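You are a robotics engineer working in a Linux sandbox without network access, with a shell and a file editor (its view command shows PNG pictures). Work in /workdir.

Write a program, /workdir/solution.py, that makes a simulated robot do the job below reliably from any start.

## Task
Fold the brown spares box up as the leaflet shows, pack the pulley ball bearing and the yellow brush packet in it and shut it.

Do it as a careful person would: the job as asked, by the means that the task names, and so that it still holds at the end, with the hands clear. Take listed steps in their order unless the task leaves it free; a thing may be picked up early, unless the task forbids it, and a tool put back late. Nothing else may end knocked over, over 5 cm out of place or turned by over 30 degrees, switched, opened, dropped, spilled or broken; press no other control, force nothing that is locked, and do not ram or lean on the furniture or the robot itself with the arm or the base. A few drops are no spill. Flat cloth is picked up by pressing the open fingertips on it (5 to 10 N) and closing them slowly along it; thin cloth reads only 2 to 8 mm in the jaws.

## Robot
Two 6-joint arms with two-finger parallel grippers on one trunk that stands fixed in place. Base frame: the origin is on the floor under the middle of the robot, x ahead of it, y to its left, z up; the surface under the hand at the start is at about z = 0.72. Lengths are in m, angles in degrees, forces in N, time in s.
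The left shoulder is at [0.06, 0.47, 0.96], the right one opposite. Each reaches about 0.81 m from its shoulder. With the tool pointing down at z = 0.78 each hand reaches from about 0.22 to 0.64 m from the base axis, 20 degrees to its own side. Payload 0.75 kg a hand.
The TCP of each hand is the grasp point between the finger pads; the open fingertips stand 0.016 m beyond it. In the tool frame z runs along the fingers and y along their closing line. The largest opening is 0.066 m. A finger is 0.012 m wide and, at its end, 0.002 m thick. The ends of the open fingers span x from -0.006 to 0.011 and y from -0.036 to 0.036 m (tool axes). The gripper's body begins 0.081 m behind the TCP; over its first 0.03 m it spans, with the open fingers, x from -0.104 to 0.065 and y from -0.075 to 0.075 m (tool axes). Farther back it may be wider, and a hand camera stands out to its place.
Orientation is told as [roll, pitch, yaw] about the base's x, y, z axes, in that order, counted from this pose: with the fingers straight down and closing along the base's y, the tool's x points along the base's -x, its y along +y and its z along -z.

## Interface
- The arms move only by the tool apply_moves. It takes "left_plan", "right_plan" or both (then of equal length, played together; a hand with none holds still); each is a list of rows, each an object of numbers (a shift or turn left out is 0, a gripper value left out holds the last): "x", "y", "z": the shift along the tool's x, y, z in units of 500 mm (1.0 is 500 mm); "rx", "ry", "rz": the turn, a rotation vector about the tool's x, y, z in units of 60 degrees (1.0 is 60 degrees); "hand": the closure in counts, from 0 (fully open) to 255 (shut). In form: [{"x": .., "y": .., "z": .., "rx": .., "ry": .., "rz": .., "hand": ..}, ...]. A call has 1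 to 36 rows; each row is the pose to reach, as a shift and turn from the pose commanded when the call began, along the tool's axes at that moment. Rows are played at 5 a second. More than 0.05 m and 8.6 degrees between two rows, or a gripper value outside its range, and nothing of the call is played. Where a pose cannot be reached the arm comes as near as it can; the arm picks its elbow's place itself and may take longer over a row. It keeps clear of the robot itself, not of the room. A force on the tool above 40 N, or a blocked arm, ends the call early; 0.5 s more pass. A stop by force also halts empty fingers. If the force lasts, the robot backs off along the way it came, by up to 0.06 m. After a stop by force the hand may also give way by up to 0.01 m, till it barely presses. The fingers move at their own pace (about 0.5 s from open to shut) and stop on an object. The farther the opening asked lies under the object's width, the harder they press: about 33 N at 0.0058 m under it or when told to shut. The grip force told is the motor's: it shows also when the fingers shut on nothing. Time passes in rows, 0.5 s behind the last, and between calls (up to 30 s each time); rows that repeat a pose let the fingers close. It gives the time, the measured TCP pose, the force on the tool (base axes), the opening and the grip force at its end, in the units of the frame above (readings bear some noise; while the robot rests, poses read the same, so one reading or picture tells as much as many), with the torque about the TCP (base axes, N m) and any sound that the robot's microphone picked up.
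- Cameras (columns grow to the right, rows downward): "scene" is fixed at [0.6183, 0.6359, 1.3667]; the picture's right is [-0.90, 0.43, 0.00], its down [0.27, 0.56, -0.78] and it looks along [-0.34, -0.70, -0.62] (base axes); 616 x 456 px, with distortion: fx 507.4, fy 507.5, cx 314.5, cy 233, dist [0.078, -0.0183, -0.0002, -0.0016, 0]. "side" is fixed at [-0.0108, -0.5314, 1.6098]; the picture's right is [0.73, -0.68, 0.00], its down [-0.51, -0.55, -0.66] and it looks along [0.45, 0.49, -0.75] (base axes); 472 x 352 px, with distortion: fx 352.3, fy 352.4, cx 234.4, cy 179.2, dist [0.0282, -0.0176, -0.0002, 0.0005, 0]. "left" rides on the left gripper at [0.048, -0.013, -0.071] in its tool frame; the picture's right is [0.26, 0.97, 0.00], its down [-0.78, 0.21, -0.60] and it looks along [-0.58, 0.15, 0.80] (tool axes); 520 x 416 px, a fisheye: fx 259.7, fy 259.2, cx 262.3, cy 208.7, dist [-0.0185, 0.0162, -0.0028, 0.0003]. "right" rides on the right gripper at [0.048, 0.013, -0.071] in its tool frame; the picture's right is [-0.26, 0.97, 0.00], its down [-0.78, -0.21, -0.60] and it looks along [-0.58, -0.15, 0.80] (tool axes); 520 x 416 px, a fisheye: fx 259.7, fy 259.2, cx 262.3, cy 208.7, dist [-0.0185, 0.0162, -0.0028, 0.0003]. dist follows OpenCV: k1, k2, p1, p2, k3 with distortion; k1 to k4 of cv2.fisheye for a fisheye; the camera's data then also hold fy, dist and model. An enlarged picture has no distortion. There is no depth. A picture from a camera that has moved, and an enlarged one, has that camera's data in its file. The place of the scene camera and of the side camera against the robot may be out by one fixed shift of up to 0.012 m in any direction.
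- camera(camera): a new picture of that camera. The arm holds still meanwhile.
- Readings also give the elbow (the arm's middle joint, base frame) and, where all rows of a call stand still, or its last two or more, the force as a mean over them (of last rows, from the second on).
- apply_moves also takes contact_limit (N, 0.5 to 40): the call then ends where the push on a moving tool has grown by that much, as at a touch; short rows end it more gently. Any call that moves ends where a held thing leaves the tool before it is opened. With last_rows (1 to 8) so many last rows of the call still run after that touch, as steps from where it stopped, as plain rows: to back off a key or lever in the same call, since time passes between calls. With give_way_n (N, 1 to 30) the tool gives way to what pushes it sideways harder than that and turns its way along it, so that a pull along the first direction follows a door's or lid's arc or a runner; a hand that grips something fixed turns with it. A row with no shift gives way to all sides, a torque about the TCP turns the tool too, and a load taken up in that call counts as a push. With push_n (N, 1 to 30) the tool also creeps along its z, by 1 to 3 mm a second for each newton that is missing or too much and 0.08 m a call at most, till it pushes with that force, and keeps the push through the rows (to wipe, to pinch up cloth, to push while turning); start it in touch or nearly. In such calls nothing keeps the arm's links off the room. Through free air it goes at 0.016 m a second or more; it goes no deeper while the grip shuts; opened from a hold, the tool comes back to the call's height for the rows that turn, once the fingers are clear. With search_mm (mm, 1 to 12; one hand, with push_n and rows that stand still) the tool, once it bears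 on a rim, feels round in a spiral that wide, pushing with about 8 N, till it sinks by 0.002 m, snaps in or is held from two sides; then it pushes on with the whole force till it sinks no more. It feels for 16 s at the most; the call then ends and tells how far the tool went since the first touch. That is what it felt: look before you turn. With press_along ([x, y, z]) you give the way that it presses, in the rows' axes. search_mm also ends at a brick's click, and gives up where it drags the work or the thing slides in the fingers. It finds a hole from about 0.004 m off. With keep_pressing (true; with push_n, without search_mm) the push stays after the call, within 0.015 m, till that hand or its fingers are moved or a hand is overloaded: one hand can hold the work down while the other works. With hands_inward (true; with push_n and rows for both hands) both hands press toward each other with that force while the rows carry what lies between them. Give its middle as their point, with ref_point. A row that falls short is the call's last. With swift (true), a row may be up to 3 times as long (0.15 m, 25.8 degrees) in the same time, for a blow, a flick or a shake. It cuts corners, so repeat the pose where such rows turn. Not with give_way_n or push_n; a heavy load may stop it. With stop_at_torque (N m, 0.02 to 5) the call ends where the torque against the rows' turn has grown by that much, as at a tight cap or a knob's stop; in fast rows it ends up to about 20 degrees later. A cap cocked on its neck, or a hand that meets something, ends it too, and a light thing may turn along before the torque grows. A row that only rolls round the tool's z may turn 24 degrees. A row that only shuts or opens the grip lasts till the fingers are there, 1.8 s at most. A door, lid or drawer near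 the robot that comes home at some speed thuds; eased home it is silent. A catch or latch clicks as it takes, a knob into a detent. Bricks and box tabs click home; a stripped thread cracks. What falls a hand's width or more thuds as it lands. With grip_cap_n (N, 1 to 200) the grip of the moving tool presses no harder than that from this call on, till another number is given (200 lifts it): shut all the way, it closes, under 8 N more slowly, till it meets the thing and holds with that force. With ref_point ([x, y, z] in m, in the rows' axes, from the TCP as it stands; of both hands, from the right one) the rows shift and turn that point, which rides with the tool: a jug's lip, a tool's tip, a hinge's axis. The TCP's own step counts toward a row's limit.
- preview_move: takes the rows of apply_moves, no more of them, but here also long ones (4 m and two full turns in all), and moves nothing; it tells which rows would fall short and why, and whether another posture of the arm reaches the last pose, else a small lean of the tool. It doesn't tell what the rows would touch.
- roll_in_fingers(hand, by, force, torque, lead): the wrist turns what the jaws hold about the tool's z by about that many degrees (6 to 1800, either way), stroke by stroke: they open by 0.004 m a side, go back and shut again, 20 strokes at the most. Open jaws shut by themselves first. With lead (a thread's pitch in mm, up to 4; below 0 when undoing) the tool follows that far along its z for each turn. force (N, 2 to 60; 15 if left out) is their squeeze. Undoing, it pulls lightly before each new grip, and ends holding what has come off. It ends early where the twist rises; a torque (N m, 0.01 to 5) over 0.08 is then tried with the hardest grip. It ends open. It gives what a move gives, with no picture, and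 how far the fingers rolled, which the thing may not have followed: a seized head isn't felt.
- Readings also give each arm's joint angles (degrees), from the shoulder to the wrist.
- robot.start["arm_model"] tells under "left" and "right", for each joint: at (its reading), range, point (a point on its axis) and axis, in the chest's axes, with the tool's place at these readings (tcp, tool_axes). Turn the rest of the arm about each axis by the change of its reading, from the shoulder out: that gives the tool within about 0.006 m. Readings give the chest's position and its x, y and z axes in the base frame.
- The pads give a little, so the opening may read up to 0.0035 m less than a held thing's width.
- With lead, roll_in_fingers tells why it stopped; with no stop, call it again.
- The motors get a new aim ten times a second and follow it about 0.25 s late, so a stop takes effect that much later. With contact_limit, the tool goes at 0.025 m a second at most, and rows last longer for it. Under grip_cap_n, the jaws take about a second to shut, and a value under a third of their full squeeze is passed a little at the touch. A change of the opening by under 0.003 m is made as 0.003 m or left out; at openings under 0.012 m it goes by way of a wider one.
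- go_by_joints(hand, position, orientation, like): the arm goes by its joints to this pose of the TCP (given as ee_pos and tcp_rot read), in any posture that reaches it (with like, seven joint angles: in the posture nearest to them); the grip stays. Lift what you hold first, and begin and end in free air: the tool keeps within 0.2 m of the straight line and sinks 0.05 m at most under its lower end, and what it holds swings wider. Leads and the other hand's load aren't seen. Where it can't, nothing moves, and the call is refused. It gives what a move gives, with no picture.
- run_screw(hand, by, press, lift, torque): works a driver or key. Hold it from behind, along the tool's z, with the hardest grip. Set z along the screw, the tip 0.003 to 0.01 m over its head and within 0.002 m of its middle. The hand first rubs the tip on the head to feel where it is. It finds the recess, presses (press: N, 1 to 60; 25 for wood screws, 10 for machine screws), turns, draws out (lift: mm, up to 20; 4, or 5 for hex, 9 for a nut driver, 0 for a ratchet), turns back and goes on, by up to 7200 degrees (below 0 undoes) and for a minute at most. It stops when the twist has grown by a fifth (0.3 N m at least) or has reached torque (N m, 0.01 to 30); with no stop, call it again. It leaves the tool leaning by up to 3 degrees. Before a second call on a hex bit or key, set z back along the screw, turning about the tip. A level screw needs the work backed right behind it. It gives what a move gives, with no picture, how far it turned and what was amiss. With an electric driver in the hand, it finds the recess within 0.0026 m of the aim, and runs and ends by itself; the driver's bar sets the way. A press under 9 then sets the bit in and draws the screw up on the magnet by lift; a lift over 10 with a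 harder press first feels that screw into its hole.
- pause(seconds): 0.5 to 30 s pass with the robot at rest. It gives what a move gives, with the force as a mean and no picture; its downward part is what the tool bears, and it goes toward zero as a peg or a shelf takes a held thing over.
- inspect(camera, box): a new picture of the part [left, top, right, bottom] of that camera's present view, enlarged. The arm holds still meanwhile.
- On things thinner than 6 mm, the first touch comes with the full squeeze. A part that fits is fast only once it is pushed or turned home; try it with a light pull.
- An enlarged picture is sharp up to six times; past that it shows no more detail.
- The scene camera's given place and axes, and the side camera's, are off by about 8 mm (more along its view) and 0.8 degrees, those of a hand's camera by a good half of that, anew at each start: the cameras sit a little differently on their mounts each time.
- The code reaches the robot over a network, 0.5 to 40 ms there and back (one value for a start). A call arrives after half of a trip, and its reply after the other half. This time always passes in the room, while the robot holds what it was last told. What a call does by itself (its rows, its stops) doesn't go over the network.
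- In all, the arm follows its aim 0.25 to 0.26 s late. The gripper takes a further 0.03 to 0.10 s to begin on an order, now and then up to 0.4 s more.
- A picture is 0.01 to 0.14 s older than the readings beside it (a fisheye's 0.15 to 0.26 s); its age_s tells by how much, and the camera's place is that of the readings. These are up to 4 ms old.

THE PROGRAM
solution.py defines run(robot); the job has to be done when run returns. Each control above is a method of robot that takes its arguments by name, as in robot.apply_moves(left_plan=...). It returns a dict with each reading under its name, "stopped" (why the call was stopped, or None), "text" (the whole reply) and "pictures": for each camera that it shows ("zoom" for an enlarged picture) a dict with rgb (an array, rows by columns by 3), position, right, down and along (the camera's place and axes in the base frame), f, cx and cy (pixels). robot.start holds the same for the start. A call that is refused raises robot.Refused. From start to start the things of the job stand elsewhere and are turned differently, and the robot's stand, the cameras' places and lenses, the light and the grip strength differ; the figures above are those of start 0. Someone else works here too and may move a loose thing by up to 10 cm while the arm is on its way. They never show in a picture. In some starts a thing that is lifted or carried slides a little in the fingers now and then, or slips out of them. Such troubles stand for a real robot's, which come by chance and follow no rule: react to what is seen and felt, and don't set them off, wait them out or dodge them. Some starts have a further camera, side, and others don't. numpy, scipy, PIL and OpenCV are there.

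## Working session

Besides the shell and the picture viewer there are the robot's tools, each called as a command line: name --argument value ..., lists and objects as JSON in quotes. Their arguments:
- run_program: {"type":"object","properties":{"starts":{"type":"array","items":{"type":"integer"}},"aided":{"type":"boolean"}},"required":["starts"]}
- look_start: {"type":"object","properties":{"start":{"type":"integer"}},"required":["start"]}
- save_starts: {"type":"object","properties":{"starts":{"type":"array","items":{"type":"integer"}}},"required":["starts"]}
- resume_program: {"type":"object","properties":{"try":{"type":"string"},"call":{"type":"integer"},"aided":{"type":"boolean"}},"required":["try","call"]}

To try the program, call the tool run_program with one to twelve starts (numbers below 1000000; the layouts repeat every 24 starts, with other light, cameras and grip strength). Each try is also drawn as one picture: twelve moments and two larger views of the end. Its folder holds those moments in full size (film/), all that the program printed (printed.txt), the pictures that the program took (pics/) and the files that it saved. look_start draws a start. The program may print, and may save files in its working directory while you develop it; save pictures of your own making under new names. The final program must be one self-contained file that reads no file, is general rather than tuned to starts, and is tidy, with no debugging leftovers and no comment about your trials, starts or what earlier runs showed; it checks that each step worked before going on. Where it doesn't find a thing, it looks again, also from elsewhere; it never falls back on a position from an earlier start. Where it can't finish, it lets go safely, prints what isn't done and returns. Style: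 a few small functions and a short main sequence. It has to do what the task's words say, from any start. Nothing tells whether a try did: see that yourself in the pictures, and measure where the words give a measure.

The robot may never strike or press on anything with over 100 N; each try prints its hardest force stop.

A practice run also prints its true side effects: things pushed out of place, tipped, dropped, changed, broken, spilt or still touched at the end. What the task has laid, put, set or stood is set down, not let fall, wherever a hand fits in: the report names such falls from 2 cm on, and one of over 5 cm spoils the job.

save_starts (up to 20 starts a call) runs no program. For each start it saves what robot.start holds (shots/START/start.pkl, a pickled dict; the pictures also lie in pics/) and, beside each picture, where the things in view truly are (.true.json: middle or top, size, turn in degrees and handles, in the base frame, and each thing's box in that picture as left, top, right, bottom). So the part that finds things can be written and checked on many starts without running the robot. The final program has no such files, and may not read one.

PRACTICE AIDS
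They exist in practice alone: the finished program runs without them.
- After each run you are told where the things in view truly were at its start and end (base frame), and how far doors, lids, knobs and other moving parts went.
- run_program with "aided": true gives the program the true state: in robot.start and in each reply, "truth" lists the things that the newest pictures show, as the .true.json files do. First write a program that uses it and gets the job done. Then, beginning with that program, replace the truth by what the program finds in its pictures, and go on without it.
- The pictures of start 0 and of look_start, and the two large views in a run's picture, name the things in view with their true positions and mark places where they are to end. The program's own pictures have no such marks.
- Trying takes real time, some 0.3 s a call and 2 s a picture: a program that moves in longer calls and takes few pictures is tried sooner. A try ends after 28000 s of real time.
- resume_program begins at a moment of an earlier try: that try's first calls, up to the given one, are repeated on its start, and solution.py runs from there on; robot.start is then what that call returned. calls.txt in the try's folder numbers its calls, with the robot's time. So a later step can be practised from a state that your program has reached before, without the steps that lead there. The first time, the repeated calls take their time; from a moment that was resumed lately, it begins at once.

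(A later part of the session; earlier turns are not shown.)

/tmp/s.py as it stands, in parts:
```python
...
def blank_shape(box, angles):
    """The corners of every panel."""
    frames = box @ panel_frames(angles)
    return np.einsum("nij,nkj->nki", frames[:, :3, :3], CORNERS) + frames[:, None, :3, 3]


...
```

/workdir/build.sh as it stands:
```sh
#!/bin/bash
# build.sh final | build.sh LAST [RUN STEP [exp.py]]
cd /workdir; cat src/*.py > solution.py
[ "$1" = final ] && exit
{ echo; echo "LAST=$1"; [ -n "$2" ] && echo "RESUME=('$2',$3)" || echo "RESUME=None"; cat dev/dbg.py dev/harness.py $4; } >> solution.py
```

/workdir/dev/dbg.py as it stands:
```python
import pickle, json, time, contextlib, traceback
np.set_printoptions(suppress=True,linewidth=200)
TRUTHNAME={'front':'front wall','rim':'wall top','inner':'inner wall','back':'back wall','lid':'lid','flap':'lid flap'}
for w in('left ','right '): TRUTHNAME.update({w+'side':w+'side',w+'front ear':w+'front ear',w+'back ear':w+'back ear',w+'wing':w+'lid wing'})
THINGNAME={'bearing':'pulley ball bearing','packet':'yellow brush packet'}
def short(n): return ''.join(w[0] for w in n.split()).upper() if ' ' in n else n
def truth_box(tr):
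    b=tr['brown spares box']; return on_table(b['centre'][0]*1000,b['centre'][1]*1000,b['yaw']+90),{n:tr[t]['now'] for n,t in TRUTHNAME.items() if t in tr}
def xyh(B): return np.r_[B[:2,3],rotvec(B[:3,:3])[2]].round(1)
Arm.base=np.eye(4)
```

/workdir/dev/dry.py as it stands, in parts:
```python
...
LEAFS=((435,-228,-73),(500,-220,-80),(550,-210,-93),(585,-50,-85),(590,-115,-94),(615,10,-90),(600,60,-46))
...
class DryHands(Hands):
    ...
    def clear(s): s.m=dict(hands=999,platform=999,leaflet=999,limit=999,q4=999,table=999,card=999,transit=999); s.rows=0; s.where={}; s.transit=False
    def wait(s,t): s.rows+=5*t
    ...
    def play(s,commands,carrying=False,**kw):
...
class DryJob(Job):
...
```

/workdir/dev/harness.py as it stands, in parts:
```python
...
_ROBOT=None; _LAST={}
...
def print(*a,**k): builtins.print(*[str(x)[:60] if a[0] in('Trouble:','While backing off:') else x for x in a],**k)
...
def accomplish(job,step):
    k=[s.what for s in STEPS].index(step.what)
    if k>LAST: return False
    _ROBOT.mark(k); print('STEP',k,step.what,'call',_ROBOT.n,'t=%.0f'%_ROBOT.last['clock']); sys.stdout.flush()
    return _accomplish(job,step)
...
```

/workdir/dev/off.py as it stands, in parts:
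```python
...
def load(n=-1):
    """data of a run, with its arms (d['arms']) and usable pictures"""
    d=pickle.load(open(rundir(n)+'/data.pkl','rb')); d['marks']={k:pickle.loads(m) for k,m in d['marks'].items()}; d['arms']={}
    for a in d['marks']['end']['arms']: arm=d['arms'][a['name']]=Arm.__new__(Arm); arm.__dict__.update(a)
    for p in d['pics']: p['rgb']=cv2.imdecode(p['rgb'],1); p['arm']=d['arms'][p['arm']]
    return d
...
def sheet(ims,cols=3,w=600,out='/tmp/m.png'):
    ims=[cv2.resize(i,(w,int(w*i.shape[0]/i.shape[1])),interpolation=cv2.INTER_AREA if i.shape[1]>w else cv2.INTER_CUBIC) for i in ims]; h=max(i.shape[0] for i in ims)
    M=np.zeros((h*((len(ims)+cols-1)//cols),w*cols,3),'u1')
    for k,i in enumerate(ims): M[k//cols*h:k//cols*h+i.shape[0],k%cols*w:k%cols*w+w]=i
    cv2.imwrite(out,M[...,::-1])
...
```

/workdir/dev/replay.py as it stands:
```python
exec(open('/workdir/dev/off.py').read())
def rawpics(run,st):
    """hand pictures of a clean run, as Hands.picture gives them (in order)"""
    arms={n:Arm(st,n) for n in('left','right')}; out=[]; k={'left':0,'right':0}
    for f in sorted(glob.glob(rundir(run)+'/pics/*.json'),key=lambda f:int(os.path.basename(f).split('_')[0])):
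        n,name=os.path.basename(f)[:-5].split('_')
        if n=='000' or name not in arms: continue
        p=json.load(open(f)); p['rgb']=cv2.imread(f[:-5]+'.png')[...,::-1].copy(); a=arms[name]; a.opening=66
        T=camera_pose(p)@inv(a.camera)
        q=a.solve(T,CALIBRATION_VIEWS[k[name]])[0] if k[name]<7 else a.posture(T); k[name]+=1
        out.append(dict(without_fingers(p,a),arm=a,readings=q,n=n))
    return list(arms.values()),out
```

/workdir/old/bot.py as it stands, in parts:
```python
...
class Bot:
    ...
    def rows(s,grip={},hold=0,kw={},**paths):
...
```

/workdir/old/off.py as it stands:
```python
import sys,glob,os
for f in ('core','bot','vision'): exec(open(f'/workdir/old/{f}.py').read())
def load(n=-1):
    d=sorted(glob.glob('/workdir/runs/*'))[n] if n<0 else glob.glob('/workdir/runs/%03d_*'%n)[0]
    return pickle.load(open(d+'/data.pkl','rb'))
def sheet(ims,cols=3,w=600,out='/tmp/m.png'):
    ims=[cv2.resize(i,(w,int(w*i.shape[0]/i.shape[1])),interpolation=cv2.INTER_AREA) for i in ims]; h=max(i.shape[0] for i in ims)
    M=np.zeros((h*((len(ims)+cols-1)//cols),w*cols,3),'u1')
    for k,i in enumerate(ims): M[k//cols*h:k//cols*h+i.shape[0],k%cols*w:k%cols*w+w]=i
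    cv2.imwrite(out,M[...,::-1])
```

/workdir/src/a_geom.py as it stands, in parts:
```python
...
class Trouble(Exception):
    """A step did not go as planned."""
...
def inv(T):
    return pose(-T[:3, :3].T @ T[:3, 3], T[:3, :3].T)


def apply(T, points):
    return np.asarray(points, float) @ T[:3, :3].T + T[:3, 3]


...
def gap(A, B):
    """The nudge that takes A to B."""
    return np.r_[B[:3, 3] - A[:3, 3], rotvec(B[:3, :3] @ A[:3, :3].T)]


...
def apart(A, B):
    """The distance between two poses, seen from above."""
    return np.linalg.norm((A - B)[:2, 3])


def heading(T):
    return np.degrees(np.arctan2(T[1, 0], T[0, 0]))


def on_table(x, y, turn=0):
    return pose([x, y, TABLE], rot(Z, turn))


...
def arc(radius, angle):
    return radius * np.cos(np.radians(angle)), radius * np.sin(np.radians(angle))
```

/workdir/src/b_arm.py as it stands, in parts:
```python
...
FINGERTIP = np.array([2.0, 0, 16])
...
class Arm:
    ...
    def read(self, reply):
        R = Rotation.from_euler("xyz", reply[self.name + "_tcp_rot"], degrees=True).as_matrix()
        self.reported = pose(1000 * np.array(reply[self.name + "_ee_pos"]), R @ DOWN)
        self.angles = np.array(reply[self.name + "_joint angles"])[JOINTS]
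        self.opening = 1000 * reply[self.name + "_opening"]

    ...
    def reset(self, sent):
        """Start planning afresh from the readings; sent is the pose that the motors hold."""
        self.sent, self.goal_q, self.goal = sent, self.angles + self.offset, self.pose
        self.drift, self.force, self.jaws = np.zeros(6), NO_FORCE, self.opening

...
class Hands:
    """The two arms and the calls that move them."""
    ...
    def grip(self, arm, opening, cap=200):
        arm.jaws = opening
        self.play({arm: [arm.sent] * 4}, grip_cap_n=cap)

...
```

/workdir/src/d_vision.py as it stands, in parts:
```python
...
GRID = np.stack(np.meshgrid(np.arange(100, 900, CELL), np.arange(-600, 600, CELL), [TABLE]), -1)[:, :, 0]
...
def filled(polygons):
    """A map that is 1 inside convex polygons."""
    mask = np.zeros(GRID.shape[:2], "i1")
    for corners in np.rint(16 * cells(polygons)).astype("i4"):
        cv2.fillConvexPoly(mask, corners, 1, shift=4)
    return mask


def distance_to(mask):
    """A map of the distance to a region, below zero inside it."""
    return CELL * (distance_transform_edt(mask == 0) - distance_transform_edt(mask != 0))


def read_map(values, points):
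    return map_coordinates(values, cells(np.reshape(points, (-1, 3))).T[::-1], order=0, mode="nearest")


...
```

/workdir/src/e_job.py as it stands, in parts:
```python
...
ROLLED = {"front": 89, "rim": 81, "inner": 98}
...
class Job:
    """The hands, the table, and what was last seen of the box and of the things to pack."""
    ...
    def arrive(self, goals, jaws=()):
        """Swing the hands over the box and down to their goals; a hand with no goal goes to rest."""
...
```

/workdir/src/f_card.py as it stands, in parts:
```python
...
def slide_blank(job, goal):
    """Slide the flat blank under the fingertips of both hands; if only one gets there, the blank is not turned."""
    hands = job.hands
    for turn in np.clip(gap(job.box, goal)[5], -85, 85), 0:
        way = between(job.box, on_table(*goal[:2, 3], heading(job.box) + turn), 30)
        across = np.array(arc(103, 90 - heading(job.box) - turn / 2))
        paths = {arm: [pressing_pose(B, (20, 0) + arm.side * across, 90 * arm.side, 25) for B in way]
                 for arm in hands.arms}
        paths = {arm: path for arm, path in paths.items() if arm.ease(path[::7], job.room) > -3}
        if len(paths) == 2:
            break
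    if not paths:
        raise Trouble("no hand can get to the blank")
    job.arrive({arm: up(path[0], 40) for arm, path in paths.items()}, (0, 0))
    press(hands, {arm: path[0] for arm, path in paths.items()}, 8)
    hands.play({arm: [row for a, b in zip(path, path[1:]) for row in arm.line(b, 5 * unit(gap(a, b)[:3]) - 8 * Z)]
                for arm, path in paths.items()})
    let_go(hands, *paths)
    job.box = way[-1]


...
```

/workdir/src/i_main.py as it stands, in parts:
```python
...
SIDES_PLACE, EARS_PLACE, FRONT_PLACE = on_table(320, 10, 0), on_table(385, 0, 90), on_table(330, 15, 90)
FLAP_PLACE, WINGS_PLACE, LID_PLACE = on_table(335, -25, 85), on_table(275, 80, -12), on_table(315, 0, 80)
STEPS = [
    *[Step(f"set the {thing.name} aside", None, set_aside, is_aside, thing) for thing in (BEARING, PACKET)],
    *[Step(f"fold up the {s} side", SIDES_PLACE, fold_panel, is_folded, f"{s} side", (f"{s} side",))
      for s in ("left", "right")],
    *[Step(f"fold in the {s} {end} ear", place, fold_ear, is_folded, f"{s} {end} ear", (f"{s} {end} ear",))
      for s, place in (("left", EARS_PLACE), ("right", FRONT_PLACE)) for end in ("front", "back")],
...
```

```bash
cd /workdir; python - <<'E'
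import json,glob
for s in range(24):
    T={}
    for f in glob.glob(f'/workdir/shots/{s}/pics/*.true.json'):
        d=json.load(open(f)); d=d if isinstance(d,list) else d.get('things',d)
        for t in d: T[t['name']]=t
    g=lambda n:(lambda t:'%4d %4d %4d'%(1000*t.get('centre',t.get('middle'))[0],1000*t.get('centre',t.get('middle'))[1],t.get('yaw',t.get('turn',0))))(T[n]) if n in T else '?'
    print(s,g('brown spares box'),'|',g('pulley ball bearing')[:9],'|',g('yellow brush packet')[:9],'|',g('leaflet'))
E
cat > dev/fuzz.py <<'E'
exec(open('/workdir/dev/dry.py').read())
import traceback
seed0,n,spread=map(int,sys.argv[1:4])
def layout(rng):
    while True:
        psi=rng.uniform(-spread,spread); c=np.array([rng.uniform(350,480),rng.uniform(-110,180)])
        box=(*(c-np.array(arc(50,psi))),psi); S=blank_shape(on_table(*box),{})
        leaf=LEAFS[rng.integers(len(LEAFS))]
        lm=filled(np.array([apply(on_table(*leaf),[[0,0,0],[400,0,0],[400,300,0],[0,300,0]])])); room=distance_to(lm)
        if S[...,0].min()<160 or read_map(room,S).min()<15: continue
        D=distance_to(filled(S)+lm)
        b=(rng.uniform(230,580),rng.uniform(100,370)); p=(rng.uniform(260,560),rng.uniform(-330,-20),rng.uniform(-180,180))
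        if read_map(D,np.array([*b,0]))<35 or read_map(D,np.array([*p[:2],0]))<35: continue
        return box,b,p,leaf
for seed in range(seed0,seed0+n):
    box,b,p,leaf=layout(np.random.default_rng(seed)); j=DryJob(box,b,p,[leaf]); j.top=GRID[...,0]>min(200,blank_shape(j.box,{})[...,0].min()-5); h=j.hands; h.every=6; msgs=[]
    def go(tag,f,*a):
        h.clear()
        try: f(*a)
        except Trouble as x: msgs.append('%s: %s'%(tag,x)); return False
        except Exception: msgs.append(tag+' CRASH '+traceback.format_exc()[-300:]); return False
        lim=dict(hands=10,platform=5,table=8,limit=0.1)
        msgs.extend('%s %s=%.0f'%(tag,k,h.m[k]) for k in lim if h.m[k]<lim[k]); return True
    for st in STEPS[:2]:
        h.held=st.subject.width
        if not st.done(j,st.subject) and go(st.subject.name,st.act,j,st.subject):
            go('find',j.find,st.subject)
            if not st.done(j,st.subject): msgs.append('not aside')
    for _ in range(2): go('bring',bring_box,j,SIDES_PLACE)
    if apart(j.box,SIDES_PLACE)>18 or abs(heading(j.box))>7: msgs.append('not brought %s'%xyh(j.box))
    j.box=WINGS_PLACE; j.angles={'left side':89,'right side':89,**ROLLED,'flap':49,'left wing':95,'right wing':95}; h.clicks=2
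    for st in STEPS[13:15]:
        h.held=st.subject.width; go('pack '+st.subject.name,st.act,j,st.subject)
    if msgs: print(seed,np.round(box).astype(int),np.round(b).astype(int),np.round(p).astype(int),leaf,msgs,flush=True)
print('done',seed0,n)
E
(timeout 560 python dev/fuzz.py 0 40 130 > /tmp/f1.txt 2>&1 &  timeout 560 python dev/fuzz.py 100 40 45 > /tmp/f2.txt 2>&1; wait); cut -c1-260 /tmp/f1.txt /tmp/f2.txt
```

```text
0  343   21  -81 |  320  235 |  394 -184 | ?
1  364  -24  -83 |  324  164 |  423 -178 | ?
2  382  117 -118 |  453  305 |  482 -140 | ?
3  324  -33  -92 |  393  183 |  416 -233 | ?
4  358  149  -62 |  574  334 |  333  -31 | ?
5  298  -29  -64 |  338  191 |  306 -195 | ?
6  332  -19  -81 |  489  179 |  452 -191 | ?
7  327  -17 -129 |  399  208 |  277 -275 |  590 -403  -73
8  334  -76  -83 |  406  209 |  423 -239 |  641 -420  -94
9  330   73 -111 |  401  252 |  457 -264 | ?
10  331   -1  -60 |  319  263 |  407 -241 | ?
11  367 -107  -69 |  392  202 |  401 -275 | ?
12  279   65 -114 |  357  327 |  418 -160 | ?
13  357   23 -123 |  479  203 |  299 -191 | ?
14  354  -36 -110 |  239  162 |  413 -212 | ?
15  316  -63 -110 |  312  137 |  367 -257 |  714 -367  -91
16  357   27  -75 |  447  229 |  342 -221 | ?
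17  329  -14  -71 |  457  315 |  417 -285 | ?
18  429  135  -61 |  359  318 |  489 -146 | ?
19  399  -20   -9 |  325  304 |  377 -205 | ?
20  377  -39  -81 |  497  169 |  464 -188 |  658 -425  -90
21  377   69  -61 |  311  265 |  549 -236 | ?
22  300   51  -61 |  291  235 |  450 -141 | ?
23  326  -35 -117 |  350  219 |  390 -260 | ?
1 [469   4 120] [286 362] [ 415 -294   44] (600, 60, -46) ['bring platform=2']
/workdir/src/a_geom.py:29: RuntimeWarning: invalid value encountered in divide
  return np.asarray(v, float) / np.linalg.norm(v)
3 [436 -22 102] [241 291] [ 372 -302   58] (500, -220, -80) ['not brought [320.   10.  101.8]']
4 [391  20 112] [560 280] [ 300 -176   -2] (550, -210, -93) ['bring platform=3']
7 [424  88  33] [335 336] [262 -75 107] (615, 10, -90) ['packet platform=4']
9 [ 489  214 -129] [340 290] [ 350 -100  -79] (550, -210, -93) ['not brought [ 320.    10.  -128.5]']
12 [ 394   60 -102] [394 350] [ 338 -272   61] (550, -210, -93) ['bring platform=5']
13 [465  75  95] [257 356] [ 444 -329  148] (600, 60, -46) ['not brought [320.   10.   94.8]']
15 [479  93 124] [424 354] [265 -54 -40] (435, -228, -73) ['not brought [320.   10.  123.7]']
18 [ 449   55 -107] [301 326] [272 -26   9] (550, -210, -93) ['bring platform=4']
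22 [433  91 113] [565 213] [ 442 -146   -7] (590, -115, -94) ['not brought [320.   10.  112.8]']
25 [423 111  16] [553 350] [ 447 -294   22] (500, -220, -80) ['pack packet: no hand can get there']
29 [434 115 -68] [574 333] [ 449 -272  123] (500, -220, -80) ['pack packet platform=2']
35 [ 469 -111  105] [573 197] [ 260 -316 -170] (600, 60, -46) ['bring platform=4']
38 [485 -93 107] [265 368] [ 335 -205   41] (600, 60, -46) ['bring platform=4']
done 0 40
113 [349 170  12] [517 366] [ 552 -226 -130] (615, 10, -90) ['pack packet platform=5']
118 [378 129   0] [459 368] [ 520 -161 -133] (435, -228, -73) ['packet: no hand can get there', 'pack packet: no hand can get there']
132 [331 146  23] [232 305] [ 445 -260  109] (500, -220, -80) ['pack packet platform=2']
done 100 40
```

```bash
cd /workdir && python - <<'E'
p='src/f_card.py'
s=open(p).read()
old='''    for turn in np.clip(gap(job.box, goal)[5], -85, 85), 0:
'''
new='''    for turn in np.clip(gap(job.box, goal)[5], -85, 85) * np.array([1, 0.5, 0.25, 0]):
'''
assert old in s
open(p,'w').write(s.replace(old,new))
E
(timeout 500 python dev/fuzz.py 0 24 130 > /tmp/f1.txt 2>&1 &  timeout 500 python dev/fuzz.py 200 30 180 > /tmp/f2.txt 2>&1; wait); cut -c1-260 /tmp/f1.txt /tmp/f2.txt
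```

```text
1 [469   4 120] [286 362] [ 415 -294   44] (600, 60, -46) ['bring platform=2']
4 [391  20 112] [560 280] [ 300 -176   -2] (550, -210, -93) ['bring platform=3']
7 [424  88  33] [335 336] [262 -75 107] (615, 10, -90) ['packet platform=4']
12 [ 394   60 -102] [394 350] [ 338 -272   61] (550, -210, -93) ['bring platform=5']
18 [ 449   55 -107] [301 326] [272 -26   9] (550, -210, -93) ['bring platform=4']
22 [433  91 113] [565 213] [ 442 -146   -7] (590, -115, -94) ['bring platform=2']
done 0 24
207 [464  60 180] [441 245] [ 279 -225 -180] (590, -115, -94) ['bring platform=3']
208 [480 151 161] [535 330] [ 485 -303   48] (615, 10, -90) ['bring platform=0', 'bring platform=0']
209 [420  95 136] [452 361] [ 294 -255    4] (585, -50, -85) ['bring platform=0']
212 [ 483   91 -144] [310 257] [ 496 -261   37] (550, -210, -93) ['bring platform=0']
215 [ 438  -15 -166] [563 190] [ 429 -299   80] (615, 10, -90) ['bring platform=0']
216 [489 -32 151] [464 362] [ 425 -186 -169] (435, -228, -73) ['bring platform=0']
217 [ 524   98 -179] [532 302] [266 -38 108] (590, -115, -94) ['bring platform=0']
219 [369  79  68] [308 320] [ 272 -277   79] (585, -50, -85) ['pack packet platform=4']
220 [ 449   37 -143] [358 289] [ 355 -230 -169] (550, -210, -93) ['bring platform=0']
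222 [400  21 142] [416 250] [ 404 -209 -149] (600, 60, -46) ['bring platform=0']
223 [361 107 100] [569 242] [ 410 -302  126] (550, -210, -93) ['bring platform=5']
224 [448  30 140] [517 265] [ 319 -205  160] (590, -115, -94) ['bring platform=0']
225 [466  49 150] [476 334] [ 521 -179  156] (550, -210, -93) ['bring platform=0']
226 [415  49 128] [567 206] [ 465 -168 -122] (435, -228, -73) ['bring platform=0']
229 [421 -65 177] [480 211] [ 503 -322 -166] (550, -210, -93) ['bring platform=4', 'pack packet: no hand can get there']
done 200 30
```

```bash
cd /workdir; cat > dev/drop.py <<'E'
def experiment(j):
    """forced drops: the first carries of each thing are cut at a given v of the box frame"""
    h=j.hands; play=Hands.play; plan={'bearing':DROPS[0],'packet':DROPS[1]}; now=[None]
    def dropping(self,commands,carrying=False,**kw):
        (arm,rows),=commands.items() if carrying else [(None,[])]
        if carrying and len(rows)>6 and plan[now[0]]:
            v=plan[now[0]].pop(0); P=np.array([apply(inv(j.box)@arm.base@T,FINGERTIP) for T in rows]); k=int(np.abs(np.abs(P[:,1])-v).argmin())
            play(self,{arm:rows[:k+1]},carrying); arm.reset(arm.sent); self.grip(arm,arm.opening+12); self.wait(1.5); arm.jaws=0
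            print('DROP',now[0],P[k].round()); raise Trouble('left the tool')
        return play(self,commands,carrying,**kw)
    Hands.play=dropping
    def tell():
        tr=_ROBOT.truth; B=truth_box(tr)[0]
        print('   truth',[(n,apply(inv(B),1000*np.array(tr[THINGNAME[n]]['centre'])).round().tolist(),tr[THINGNAME[n]].get('tilt')) for n in plan if THINGNAME[n] in tr])
    f=Job.find
    def find(s,t): f(s,t); tell()
    Job.find=find
    for st in STEPS[13:15]:
        now[0]=st.subject.name
        if not accomplish(j,st): print('Not done',st.what); break
    j.arrive({})
E
echo "DROPS=([75],[75])" > /tmp/dr.py; cat dev/drop.py >> /tmp/dr.py; ./build.sh 99 076_start94 13 /tmp/dr.py
```

```text
(no output)
```

resume_program --try "076_start94" --call 486 --aided true

```text
start 94: the program ran to its end; ended at 1107 s after 81 calls; force stops 0; side effects: pulley ball bearing was let fall 3 cm into its place; picture: runs/081_start94/film.png
truly, at the start (base frame, m): brown spares box middle [0.3, 0.051, 0.721], turned -61.0 degrees; pulley ball bearing middle [0.291, 0.235, 0.731], turned 17.0 degrees; brown spares box inside top [0.301, 0.052, 0.723], turned -61.0 degrees; yellow brush packet middle [0.45, -0.141, 0.731], turned -178.0 degrees; brown spares box right side middle [0.348, -0.038, 0.721], turned to 0.0 degrees (shut 90.0, open 0.0); brown spares box right back ear middle [0.419, 0.001, 0.721], turned to 0.0 degrees (shut 90.0, open 0.0); brown spares box right front ear middle [0.276, -0.077, 0.721], turned to -0.0 degrees (shut 90.0, open 0.0); brown spares box right lid wing middle [0.484, 0.047, 0.721], turned to 0.0 degrees (shut 90.0, open 0.0); brown spares box back wall middle [0.371, 0.09, 0.721], turned to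 -0.0 degrees (shut 90.0, open 0.0); brown spares box front wall middle [0.228, 0.012, 0.721], turned to -0.0 degrees (shut 90.0, open 0.0); brown spares box wall top middle [0.208, 0.001, 0.721], turned to -0.0 degrees (shut 90.0, open 0.0); brown spares box left back ear middle [0.322, 0.178, 0.721], turned to 0.0 degrees (shut 90.0, open 0.0); brown spares box left lid wing middle [0.396, 0.208, 0.721], turned to 0.0 degrees (shut 90.0, open 0.0); brown spares box lid middle [0.438, 0.126, 0.721], turned to -0.0 degrees (shut 90.0, open 0.0); brown spares box inner wall middle [0.188, -0.009, 0.721], turned to 0.0 degrees (shut 90.0, open 0.0); brown spares box left side middle [0.251, 0.14, 0.721], turned to 0.0 degrees (shut 90.0, open 0.0)
truly, at the end (base frame, m): brown spares box middle [0.276, 0.079, 0.721], turned -103.0 degrees; pulley ball bearing middle [0.297, 0.122, 0.749], turned -12.0 degrees; brown spares box inside top [0.278, 0.079, 0.723], turned -103.0 degrees; yellow brush packet middle [0.287, 0.033, 0.751], turned 177.0 degrees; brown spares box left side middle [0.294, 0.16, 0.741], turned to 88.2 degrees (shut 90.0, open 0.0); brown spares box left back ear middle [0.347, 0.125, 0.741], turned to 85.7 degrees (shut 90.0, open 0.0); brown spares box left front ear middle [0.232, 0.149, 0.742], turned to 89.5 degrees (shut 90.0, open 0.0); brown spares box left lid wing middle [0.448, 0.119, 0.736], turned to 95.0 degrees (shut 90.0, open 0.0); brown spares box wall top middle [0.219, 0.092, 0.761], turned to 79.9 degrees (shut 90.0, open 0.0); leaflet middle [0.678, -0.318, 0.853], turned -94.0 degrees; brown spares box inner wall middle [0.223, 0.091, 0.742], turned to 98.9 degrees (shut 90.0, open 0.0); brown spares box front wall middle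 [0.216, 0.093, 0.741], turned to 89.3 degrees (shut 90.0, open 0.0); brown spares box back wall middle [0.355, 0.062, 0.721], turned to 0.0 degrees (shut 90.0, open 0.0); brown spares box right lid wing middle [0.415, -0.03, 0.736], turned to 94.1 degrees (shut 90.0, open 0.0); brown spares box lid middle [0.43, 0.045, 0.722], turned to 0.4 degrees (shut 90.0, open 0.0); brown spares box right back ear middle [0.321, 0.009, 0.741], turned to 87.4 degrees (shut 90.0, open 0.0)
truly, parts that move: brown spares box right side turns from 90 (shut) to 0 (open) degrees: 0 at the start, -0.1 to 146.5 on the way, 89.7 at the end; brown spares box right back ear turns from 90 (shut) to 0 (open) degrees: 0 at the start, -28.2 to 150.1 on the way, 87.4 at the end; brown spares box right front ear turns from 90 (shut) to 0 (open) degrees: -0 at the start, -28.2 to 150.3 on the way, 89.5 at the end; brown spares box right lid wing turns from 90 (shut) to 0 (open) degrees: 0 at the start, 0 to 158.6 on the way, 94.1 at the end; brown spares box back wall turns from 90 (shut) to 0 (open) degrees: -0 at the start, -0.2 to 2.8 on the way, 0 at the end; brown spares box front wall turns from 90 (shut) to 0 (open) degrees: -0 at the start, -0.2 to 90.8 on the way, 89.3 at the end; brown spares box wall top turns from 90 (shut) to 0 (open) degrees: -0 at the start, -0 to 101.9 on the way, 79.9 at the end; brown spares box left back ear turns from 90 (shut) to 0 (open) degrees: 0 at the start, -19.5 to 150.1 on the way, 85.7 at the end
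```

```bash
cd /workdir && cat runs/081_start94/log.txt | cut -c1-170; python - <<'E'
exec(open('/workdir/dev/off.py').read())
d=load('081_start94'); P=d['pics']; print([(p['n'],p['arm'].name) for p in P])
sheet([p['rgb'] for p in P[-3:]],3,500)
E
```

```text
STEP 13 pack the bearing call 486 t=994
  #489 spot bearing 1.99 [290. 375.   0.] off [1. 1.] 0
DROP bearing [ 4. 68. 51.]
Trouble: left the tool
  #505 look [279.3  79.7 -12.4] off [3.3 0.7 0.6] pur 0.99 
  #508 spot bearing 0.46 NO 
  #511 spot bearing 0.44 NO 
  #514 spot bearing 0.11 NO 
  #517 spot bearing 0.15 NO 
  #520 spot bearing 0.15 NO 
  #523 spot bearing 0.23 NO 
  #526 spot bearing 0.18 NO 
  #529 spot bearing 0.20 NO 
  #532 spot bearing 1.09 [300.9 116.6   0. ] off [ 3.9 -5.4] 0
   truth [('bearing', [11.0, 47.0, 29.0], 90), ('packet', [274.0, -277.0, 11.0], 0)]
STEP 14 pack the packet call 532 t=1055
  #535 spot packet 1.11 [ 484.4 -252.2  -46. ] off [3.4 0.8] 1
DROP packet [ 42. -73.  62.]
Trouble: left the tool
  #551 look [279.7  79.6 -12.4] off [3.7 0.6 0.6] pur 0.98 
  #554 spot packet 0.00 NO 
  #557 spot packet 0.00 NO 
  #560 spot packet 0.00 NO 
  #563 spot packet 0.00 NO 
  #566 spot packet 1.03 [299.   66.5 -89. ] off [12.  33.5] -86
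   truth [('bearing', [11.0, 47.0, 29.0], 90), ('packet', [21.0, -42.0, 31.0], 90)]
calls 567 sim 1107 real 93 cpu 6 03:30:50
END front=89 rim=80 inner=99 back=0 lid=0 flap=48 LS=88 LFE=90 LBE=86 LW=95 RS=90 RFE=90 RBE=87 RW=94
[(489, 'left'), (503, 'left'), (505, 'right'), (508, 'left'), (511, 'left'), (514, 'left'), (517, 'left'), (520, 'left'), (523, 'left'), (526, 'left'), (529, 'right'), (532, 'right'), (535, 'right'), (549, 'left'), (551, 'right'), (554, 'right'), (557, 'right'), (560, 'right'), (563, 'right'), (566, 'right')]
```

View /tmp/m.png

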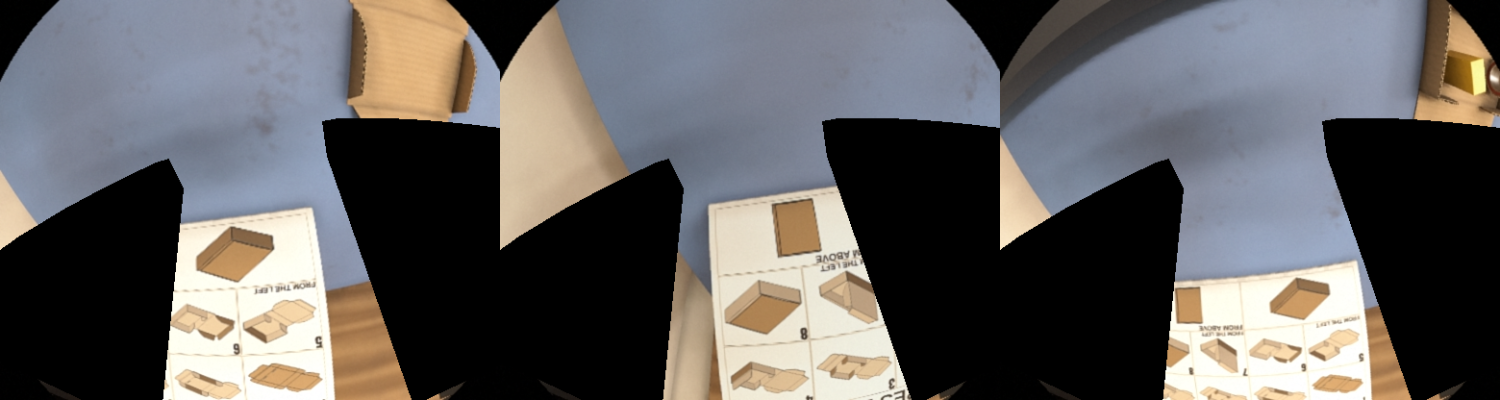

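```bash
cd /workdir; ./build.sh final && cp solution.py old/final_082.py && diff old/final_079.py solution.py; awk 'length>120' solution.py | wc -l
```

```text
764,766c764,771
<         """Pictures from above spots of the table, given per arm."""
<         height = max(height, self.height() + 60)
<         self.arrive({arm: pose([x, y, TABLE + height], DOWN) for arm, (x, y) in spots.items()}, (WIDE, WIDE))
---
>         """Pictures from above spots of the table, given per arm, or from as near to them as it reaches."""
>         height, goals = max(height, self.height() + 60), {}
>         for arm, (x, y) in spots.items():
>             for back in range(0, 150, 30):
>                 goals[arm] = pose([x - back, y, TABLE + height], DOWN)
>                 if arm.posture(goals[arm]) is not None:
>                     break
>         self.arrive(goals, (WIDE, WIDE))
1086c1091
<     for turn in np.clip(gap(job.box, goal)[5], -85, 85), 0:
---
>     for turn in np.clip(gap(job.box, goal)[5], -85, 85) * np.array([1, 0.5, 0.25, 0]):
0
```

run_program --starts '[115,139,120,121,122,123,124,125,126,127,128,129]'

```text
start 115: the program ran to its end; ended at 1251 s after 629 calls; force stops 0; side effects: none; picture: runs/082_start115/film.png
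truly, at the start (base frame, m): brown spares box middle [0.399, -0.019, 0.721], turned -9.0 degrees; pulley ball bearing middle [0.325, 0.305, 0.731], turned 34.0 degrees; brown spares box inside top [0.399, -0.018, 0.723], turned -9.0 degrees; yellow brush packet middle [0.377, -0.205, 0.731], turned -129.0 degrees; brown spares box left lid wing middle [0.335, 0.153, 0.721], turned to 0.0 degrees (shut 90.0, open 0.0); brown spares box lid flap middle [0.436, 0.206, 0.721], turned to 0.0 degrees (shut 90.0, open 0.0); brown spares box lid middle [0.425, 0.136, 0.721], turned to -0.0 degrees (shut 90.0, open 0.0); brown spares box left back ear middle [0.313, 0.077, 0.721], turned to 0.0 degrees (shut 90.0, open 0.0); brown spares box back wall middle [0.412, 0.061, 0.721], turned to -0.0 degrees (shut 90.0, open 0.0); brown spares box front wall middle [0.386, -0.1, 0.721], turned to -0.0 degrees (shut 90.0, open 0.0); brown spares box wall top middle [0.382, -0.122, 0.721], turned to -0.0 degrees (shut 90.0, open 0.0); brown spares box inner wall middle [0.378, -0.144, 0.721], turned to 0.0 degrees (shut 90.0, open 0.0); brown spares box left front ear middle [0.286, -0.084, 0.721], turned to -0.0 degrees (shut 90.0, open 0.0); brown spares box right lid wing middle [0.515, 0.123, 0.721], turned to 0.0 degrees (shut 90.0, open 0.0); brown spares box left side middle [0.299, -0.003, 0.721], turned to 0.0 degrees (shut 90.0, open 0.0); brown spares box right front ear middle [0.485, -0.117, 0.721], turned to -0.0 degrees (shut 90.0, open 0.0)
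truly, at the end (base frame, m): brown spares box middle [0.308, -0.01, 0.721], turned -13.0 degrees; pulley ball bearing middle [0.283, 0.017, 0.734], turned 122.0 degrees; brown spares box inside top [0.308, -0.008, 0.723], turned -13.0 degrees; yellow brush packet middle [0.34, -0.019, 0.734], turned -89.0 degrees; brown spares box right front ear middle [0.35, -0.08, 0.741], turned to 89.5 degrees (shut 90.0, open 0.0); brown spares box wall top middle [0.294, -0.067, 0.761], turned to 82.9 degrees (shut 90.0, open 0.0); brown spares box front wall middle [0.293, -0.07, 0.741], turned to 89.2 degrees (shut 90.0, open 0.0); brown spares box inner wall middle [0.295, -0.063, 0.742], turned to 96.0 degrees (shut 90.0, open 0.0); brown spares box lid flap middle [0.296, -0.059, 0.746], turned to 86.1 degrees (shut 90.0, open 0.0); brown spares box back wall middle [0.322, 0.051, 0.741], turned to 86.7 degrees (shut 90.0, open 0.0); brown spares box left back ear middle [0.263, 0.061, 0.741], turned to 89.3 degrees (shut 90.0, open 0.0); brown spares box left front ear middle [0.238, -0.054, 0.741], turned to 89.5 degrees (shut 90.0, open 0.0); brown spares box right side middle [0.387, -0.029, 0.741], turned to 89.9 degrees (shut 90.0, open 0.0); brown spares box right lid wing middle [0.383, -0.024, 0.746], turned to 91.2 degrees (shut 90.0, open 0.0); brown spares box right back ear middle [0.379, 0.033, 0.741], turned to 89.3 degrees (shut 90.0, open 0.0); leaflet middle [0.703, -0.237, 0.853], turned -87.0 degrees
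truly, parts that move: brown spares box left lid wing turns from 90 (shut) to 0 (open) degrees: 0 at the start, 0 to 162.1 on the way, 95 at the end; brown spares box lid flap turns from 90 (shut) to 0 (open) degrees: 0 at the start, 0 to 110.4 on the way, 86.1 at the end; brown spares box lid turns from 90 (shut) to 0 (open) degrees: -0 at the start, -0.2 to 93 on the way, 93 at the end; brown spares box left back ear turns from 90 (shut) to 0 (open) degrees: 0 at the start, -25.7 to 150.2 on the way, 89.3 at the end; brown spares box back wall turns from 90 (shut) to 0 (open) degrees: -0 at the start, -0.3 to 90.7 on the way, 86.7 at the end; brown spares box front wall turns from 90 (shut) to 0 (open) degrees: -0 at the start, -0.4 to 90.7 on the way, 89.2 at the end; brown spares box wall top turns from 90 (shut) to 0 (open) degrees: -0 at the start, -0 to 99.9 on the way, 82.9 at the end; brown spares box inner wall turns from 90 (shut) to 0 (open) degrees: 0 at the start, 0 to 107.4 on the way, 96 at the end
The box is folded, packed and shut.

start 139: the program ran to its end; ended at 1185 s after 599 calls; force stops 0; side effects: none; picture: runs/082_start139/film.png
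truly, at the start (base frame, m): brown spares box middle [0.399, -0.02, 0.721], turned -9.0 degrees; pulley ball bearing middle [0.325, 0.304, 0.731], turned 34.0 degrees; brown spares box inside top [0.399, -0.018, 0.723], turned -9.0 degrees; yellow brush packet middle [0.377, -0.205, 0.731], turned -129.0 degrees; brown spares box inner wall middle [0.378, -0.144, 0.721], turned to 0.0 degrees (shut 90.0, open 0.0); brown spares box wall top middle [0.382, -0.122, 0.721], turned to -0.0 degrees (shut 90.0, open 0.0); brown spares box front wall middle [0.386, -0.1, 0.721], turned to -0.0 degrees (shut 90.0, open 0.0); brown spares box right front ear middle [0.485, -0.117, 0.721], turned to -0.0 degrees (shut 90.0, open 0.0); brown spares box left front ear middle [0.286, -0.084, 0.721], turned to -0.0 degrees (shut 90.0, open 0.0); brown spares box left lid wing middle [0.335, 0.153, 0.721], turned to 0.0 degrees (shut 90.0, open 0.0); brown spares box right side middle [0.499, -0.036, 0.721], turned to 0.0 degrees (shut 90.0, open 0.0); brown spares box left side middle [0.299, -0.003, 0.721], turned to 0.0 degrees (shut 90.0, open 0.0); brown spares box left back ear middle [0.313, 0.076, 0.721], turned to 0.0 degrees (shut 90.0, open 0.0); brown spares box lid middle [0.425, 0.136, 0.721], turned to -0.0 degrees (shut 90.0, open 0.0); brown spares box lid flap middle [0.436, 0.206, 0.721], turned to 0.0 degrees (shut 90.0, open 0.0); brown spares box back wall middle [0.412, 0.061, 0.721], turned to -0.0 degrees (shut 90.0, open 0.0)
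truly, at the end (base frame, m): brown spares box middle [0.308, -0.004, 0.721], turned -15.0 degrees; pulley ball bearing middle [0.284, 0.022, 0.734], turned 123.0 degrees; brown spares box inside top [0.308, -0.003, 0.723], turned -15.0 degrees; yellow brush packet middle [0.339, -0.013, 0.734], turned -91.0 degrees; brown spares box right front ear middle [0.348, -0.076, 0.741], turned to 89.5 degrees (shut 90.0, open 0.0); brown spares box wall top middle [0.293, -0.061, 0.761], turned to 82.5 degrees (shut 90.0, open 0.0); brown spares box front wall middle [0.292, -0.064, 0.741], turned to 89.3 degrees (shut 90.0, open 0.0); brown spares box inner wall middle [0.294, -0.057, 0.742], turned to 96.3 degrees (shut 90.0, open 0.0); brown spares box lid flap middle [0.295, -0.053, 0.744], turned to 85.5 degrees (shut 90.0, open 0.0); brown spares box back wall middle [0.324, 0.056, 0.741], turned to 86.8 degrees (shut 90.0, open 0.0); brown spares box left back ear middle [0.265, 0.067, 0.741], turned to 89.5 degrees (shut 90.0, open 0.0); brown spares box right back ear middle [0.38, 0.037, 0.741], turned to 89.2 degrees (shut 90.0, open 0.0); brown spares box right side middle [0.387, -0.025, 0.741], turned to 89.3 degrees (shut 90.0, open 0.0); brown spares box left front ear middle [0.237, -0.046, 0.741], turned to 89.5 degrees (shut 90.0, open 0.0); brown spares box right lid wing middle [0.382, -0.019, 0.746], turned to 93.8 degrees (shut 90.0, open 0.0); leaflet middle [0.703, -0.237, 0.853], turned -87.0 degrees
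truly, parts that move: brown spares box inner wall turns from 90 (shut) to 0 (open) degrees: 0 at the start, 0 to 112.6 on the way, 96.3 at the end; brown spares box wall top turns from 90 (shut) to 0 (open) degrees: -0 at the start, -0 to 90.9 on the way, 82.5 at the end; brown spares box front wall turns from 90 (shut) to 0 (open) degrees: -0 at the start, -0.4 to 90.7 on the way, 89.3 at the end; brown spares box right front ear turns from 90 (shut) to 0 (open) degrees: -0 at the start, -29.3 to 150.3 on the way, 89.5 at the end; brown spares box left front ear turns from 90 (shut) to 0 (open) degrees: -0 at the start, -31.6 to 150.2 on the way, 89.5 at the end; brown spares box left lid wing turns from 90 (shut) to 0 (open) degrees: 0 at the start, 0 to 162.9 on the way, 95.9 at the end; brown spares box right side turns from 90 (shut) to 0 (open) degrees: 0 at the start, 0 to 146.8 on the way, 89.3 at the end; brown spares box left side turns from 90 (shut) to 0 (open) degrees: 0 at the start, -0.1 to 147.3 on the way, 89.1 at the end
The box is folded, packed and shut.

start 120: the program ran to its end; ended at 1233 s after 604 calls; force stops 0; side effects: none; picture: runs/082_start120/film.png
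truly, at the start (base frame, m): brown spares box middle [0.343, 0.021, 0.721], turned -81.0 degrees; pulley ball bearing middle [0.32, 0.235, 0.731], turned -49.0 degrees; brown spares box inside top [0.344, 0.021, 0.723], turned -81.0 degrees; yellow brush packet middle [0.394, -0.184, 0.731], turned -34.0 degrees; brown spares box left back ear middle [0.406, 0.133, 0.721], turned to 0.0 degrees (shut 90.0, open 0.0); brown spares box left side middle [0.326, 0.12, 0.721], turned to 0.0 degrees (shut 90.0, open 0.0); brown spares box left lid wing middle [0.485, 0.137, 0.721], turned to 0.0 degrees (shut 90.0, open 0.0); brown spares box right side middle [0.359, -0.079, 0.721], turned to 0.0 degrees (shut 90.0, open 0.0); brown spares box right front ear middle [0.278, -0.092, 0.721], turned to -0.0 degrees (shut 90.0, open 0.0); brown spares box left front ear middle [0.245, 0.107, 0.721], turned to -0.0 degrees (shut 90.0, open 0.0); brown spares box right back ear middle [0.439, -0.066, 0.721], turned to 0.0 degrees (shut 90.0, open 0.0); brown spares box back wall middle [0.423, 0.034, 0.721], turned to -0.0 degrees (shut 90.0, open 0.0); brown spares box front wall middle [0.262, 0.007, 0.721], turned to -0.0 degrees (shut 90.0, open 0.0); brown spares box wall top middle [0.24, 0.003, 0.721], turned to -0.0 degrees (shut 90.0, open 0.0); brown spares box inner wall middle [0.218, 0.0, 0.721], turned to 0.0 degrees (shut 90.0, open 0.0); brown spares box lid middle [0.498, 0.046, 0.721], turned to -0.0 degrees (shut 90.0, open 0.0)
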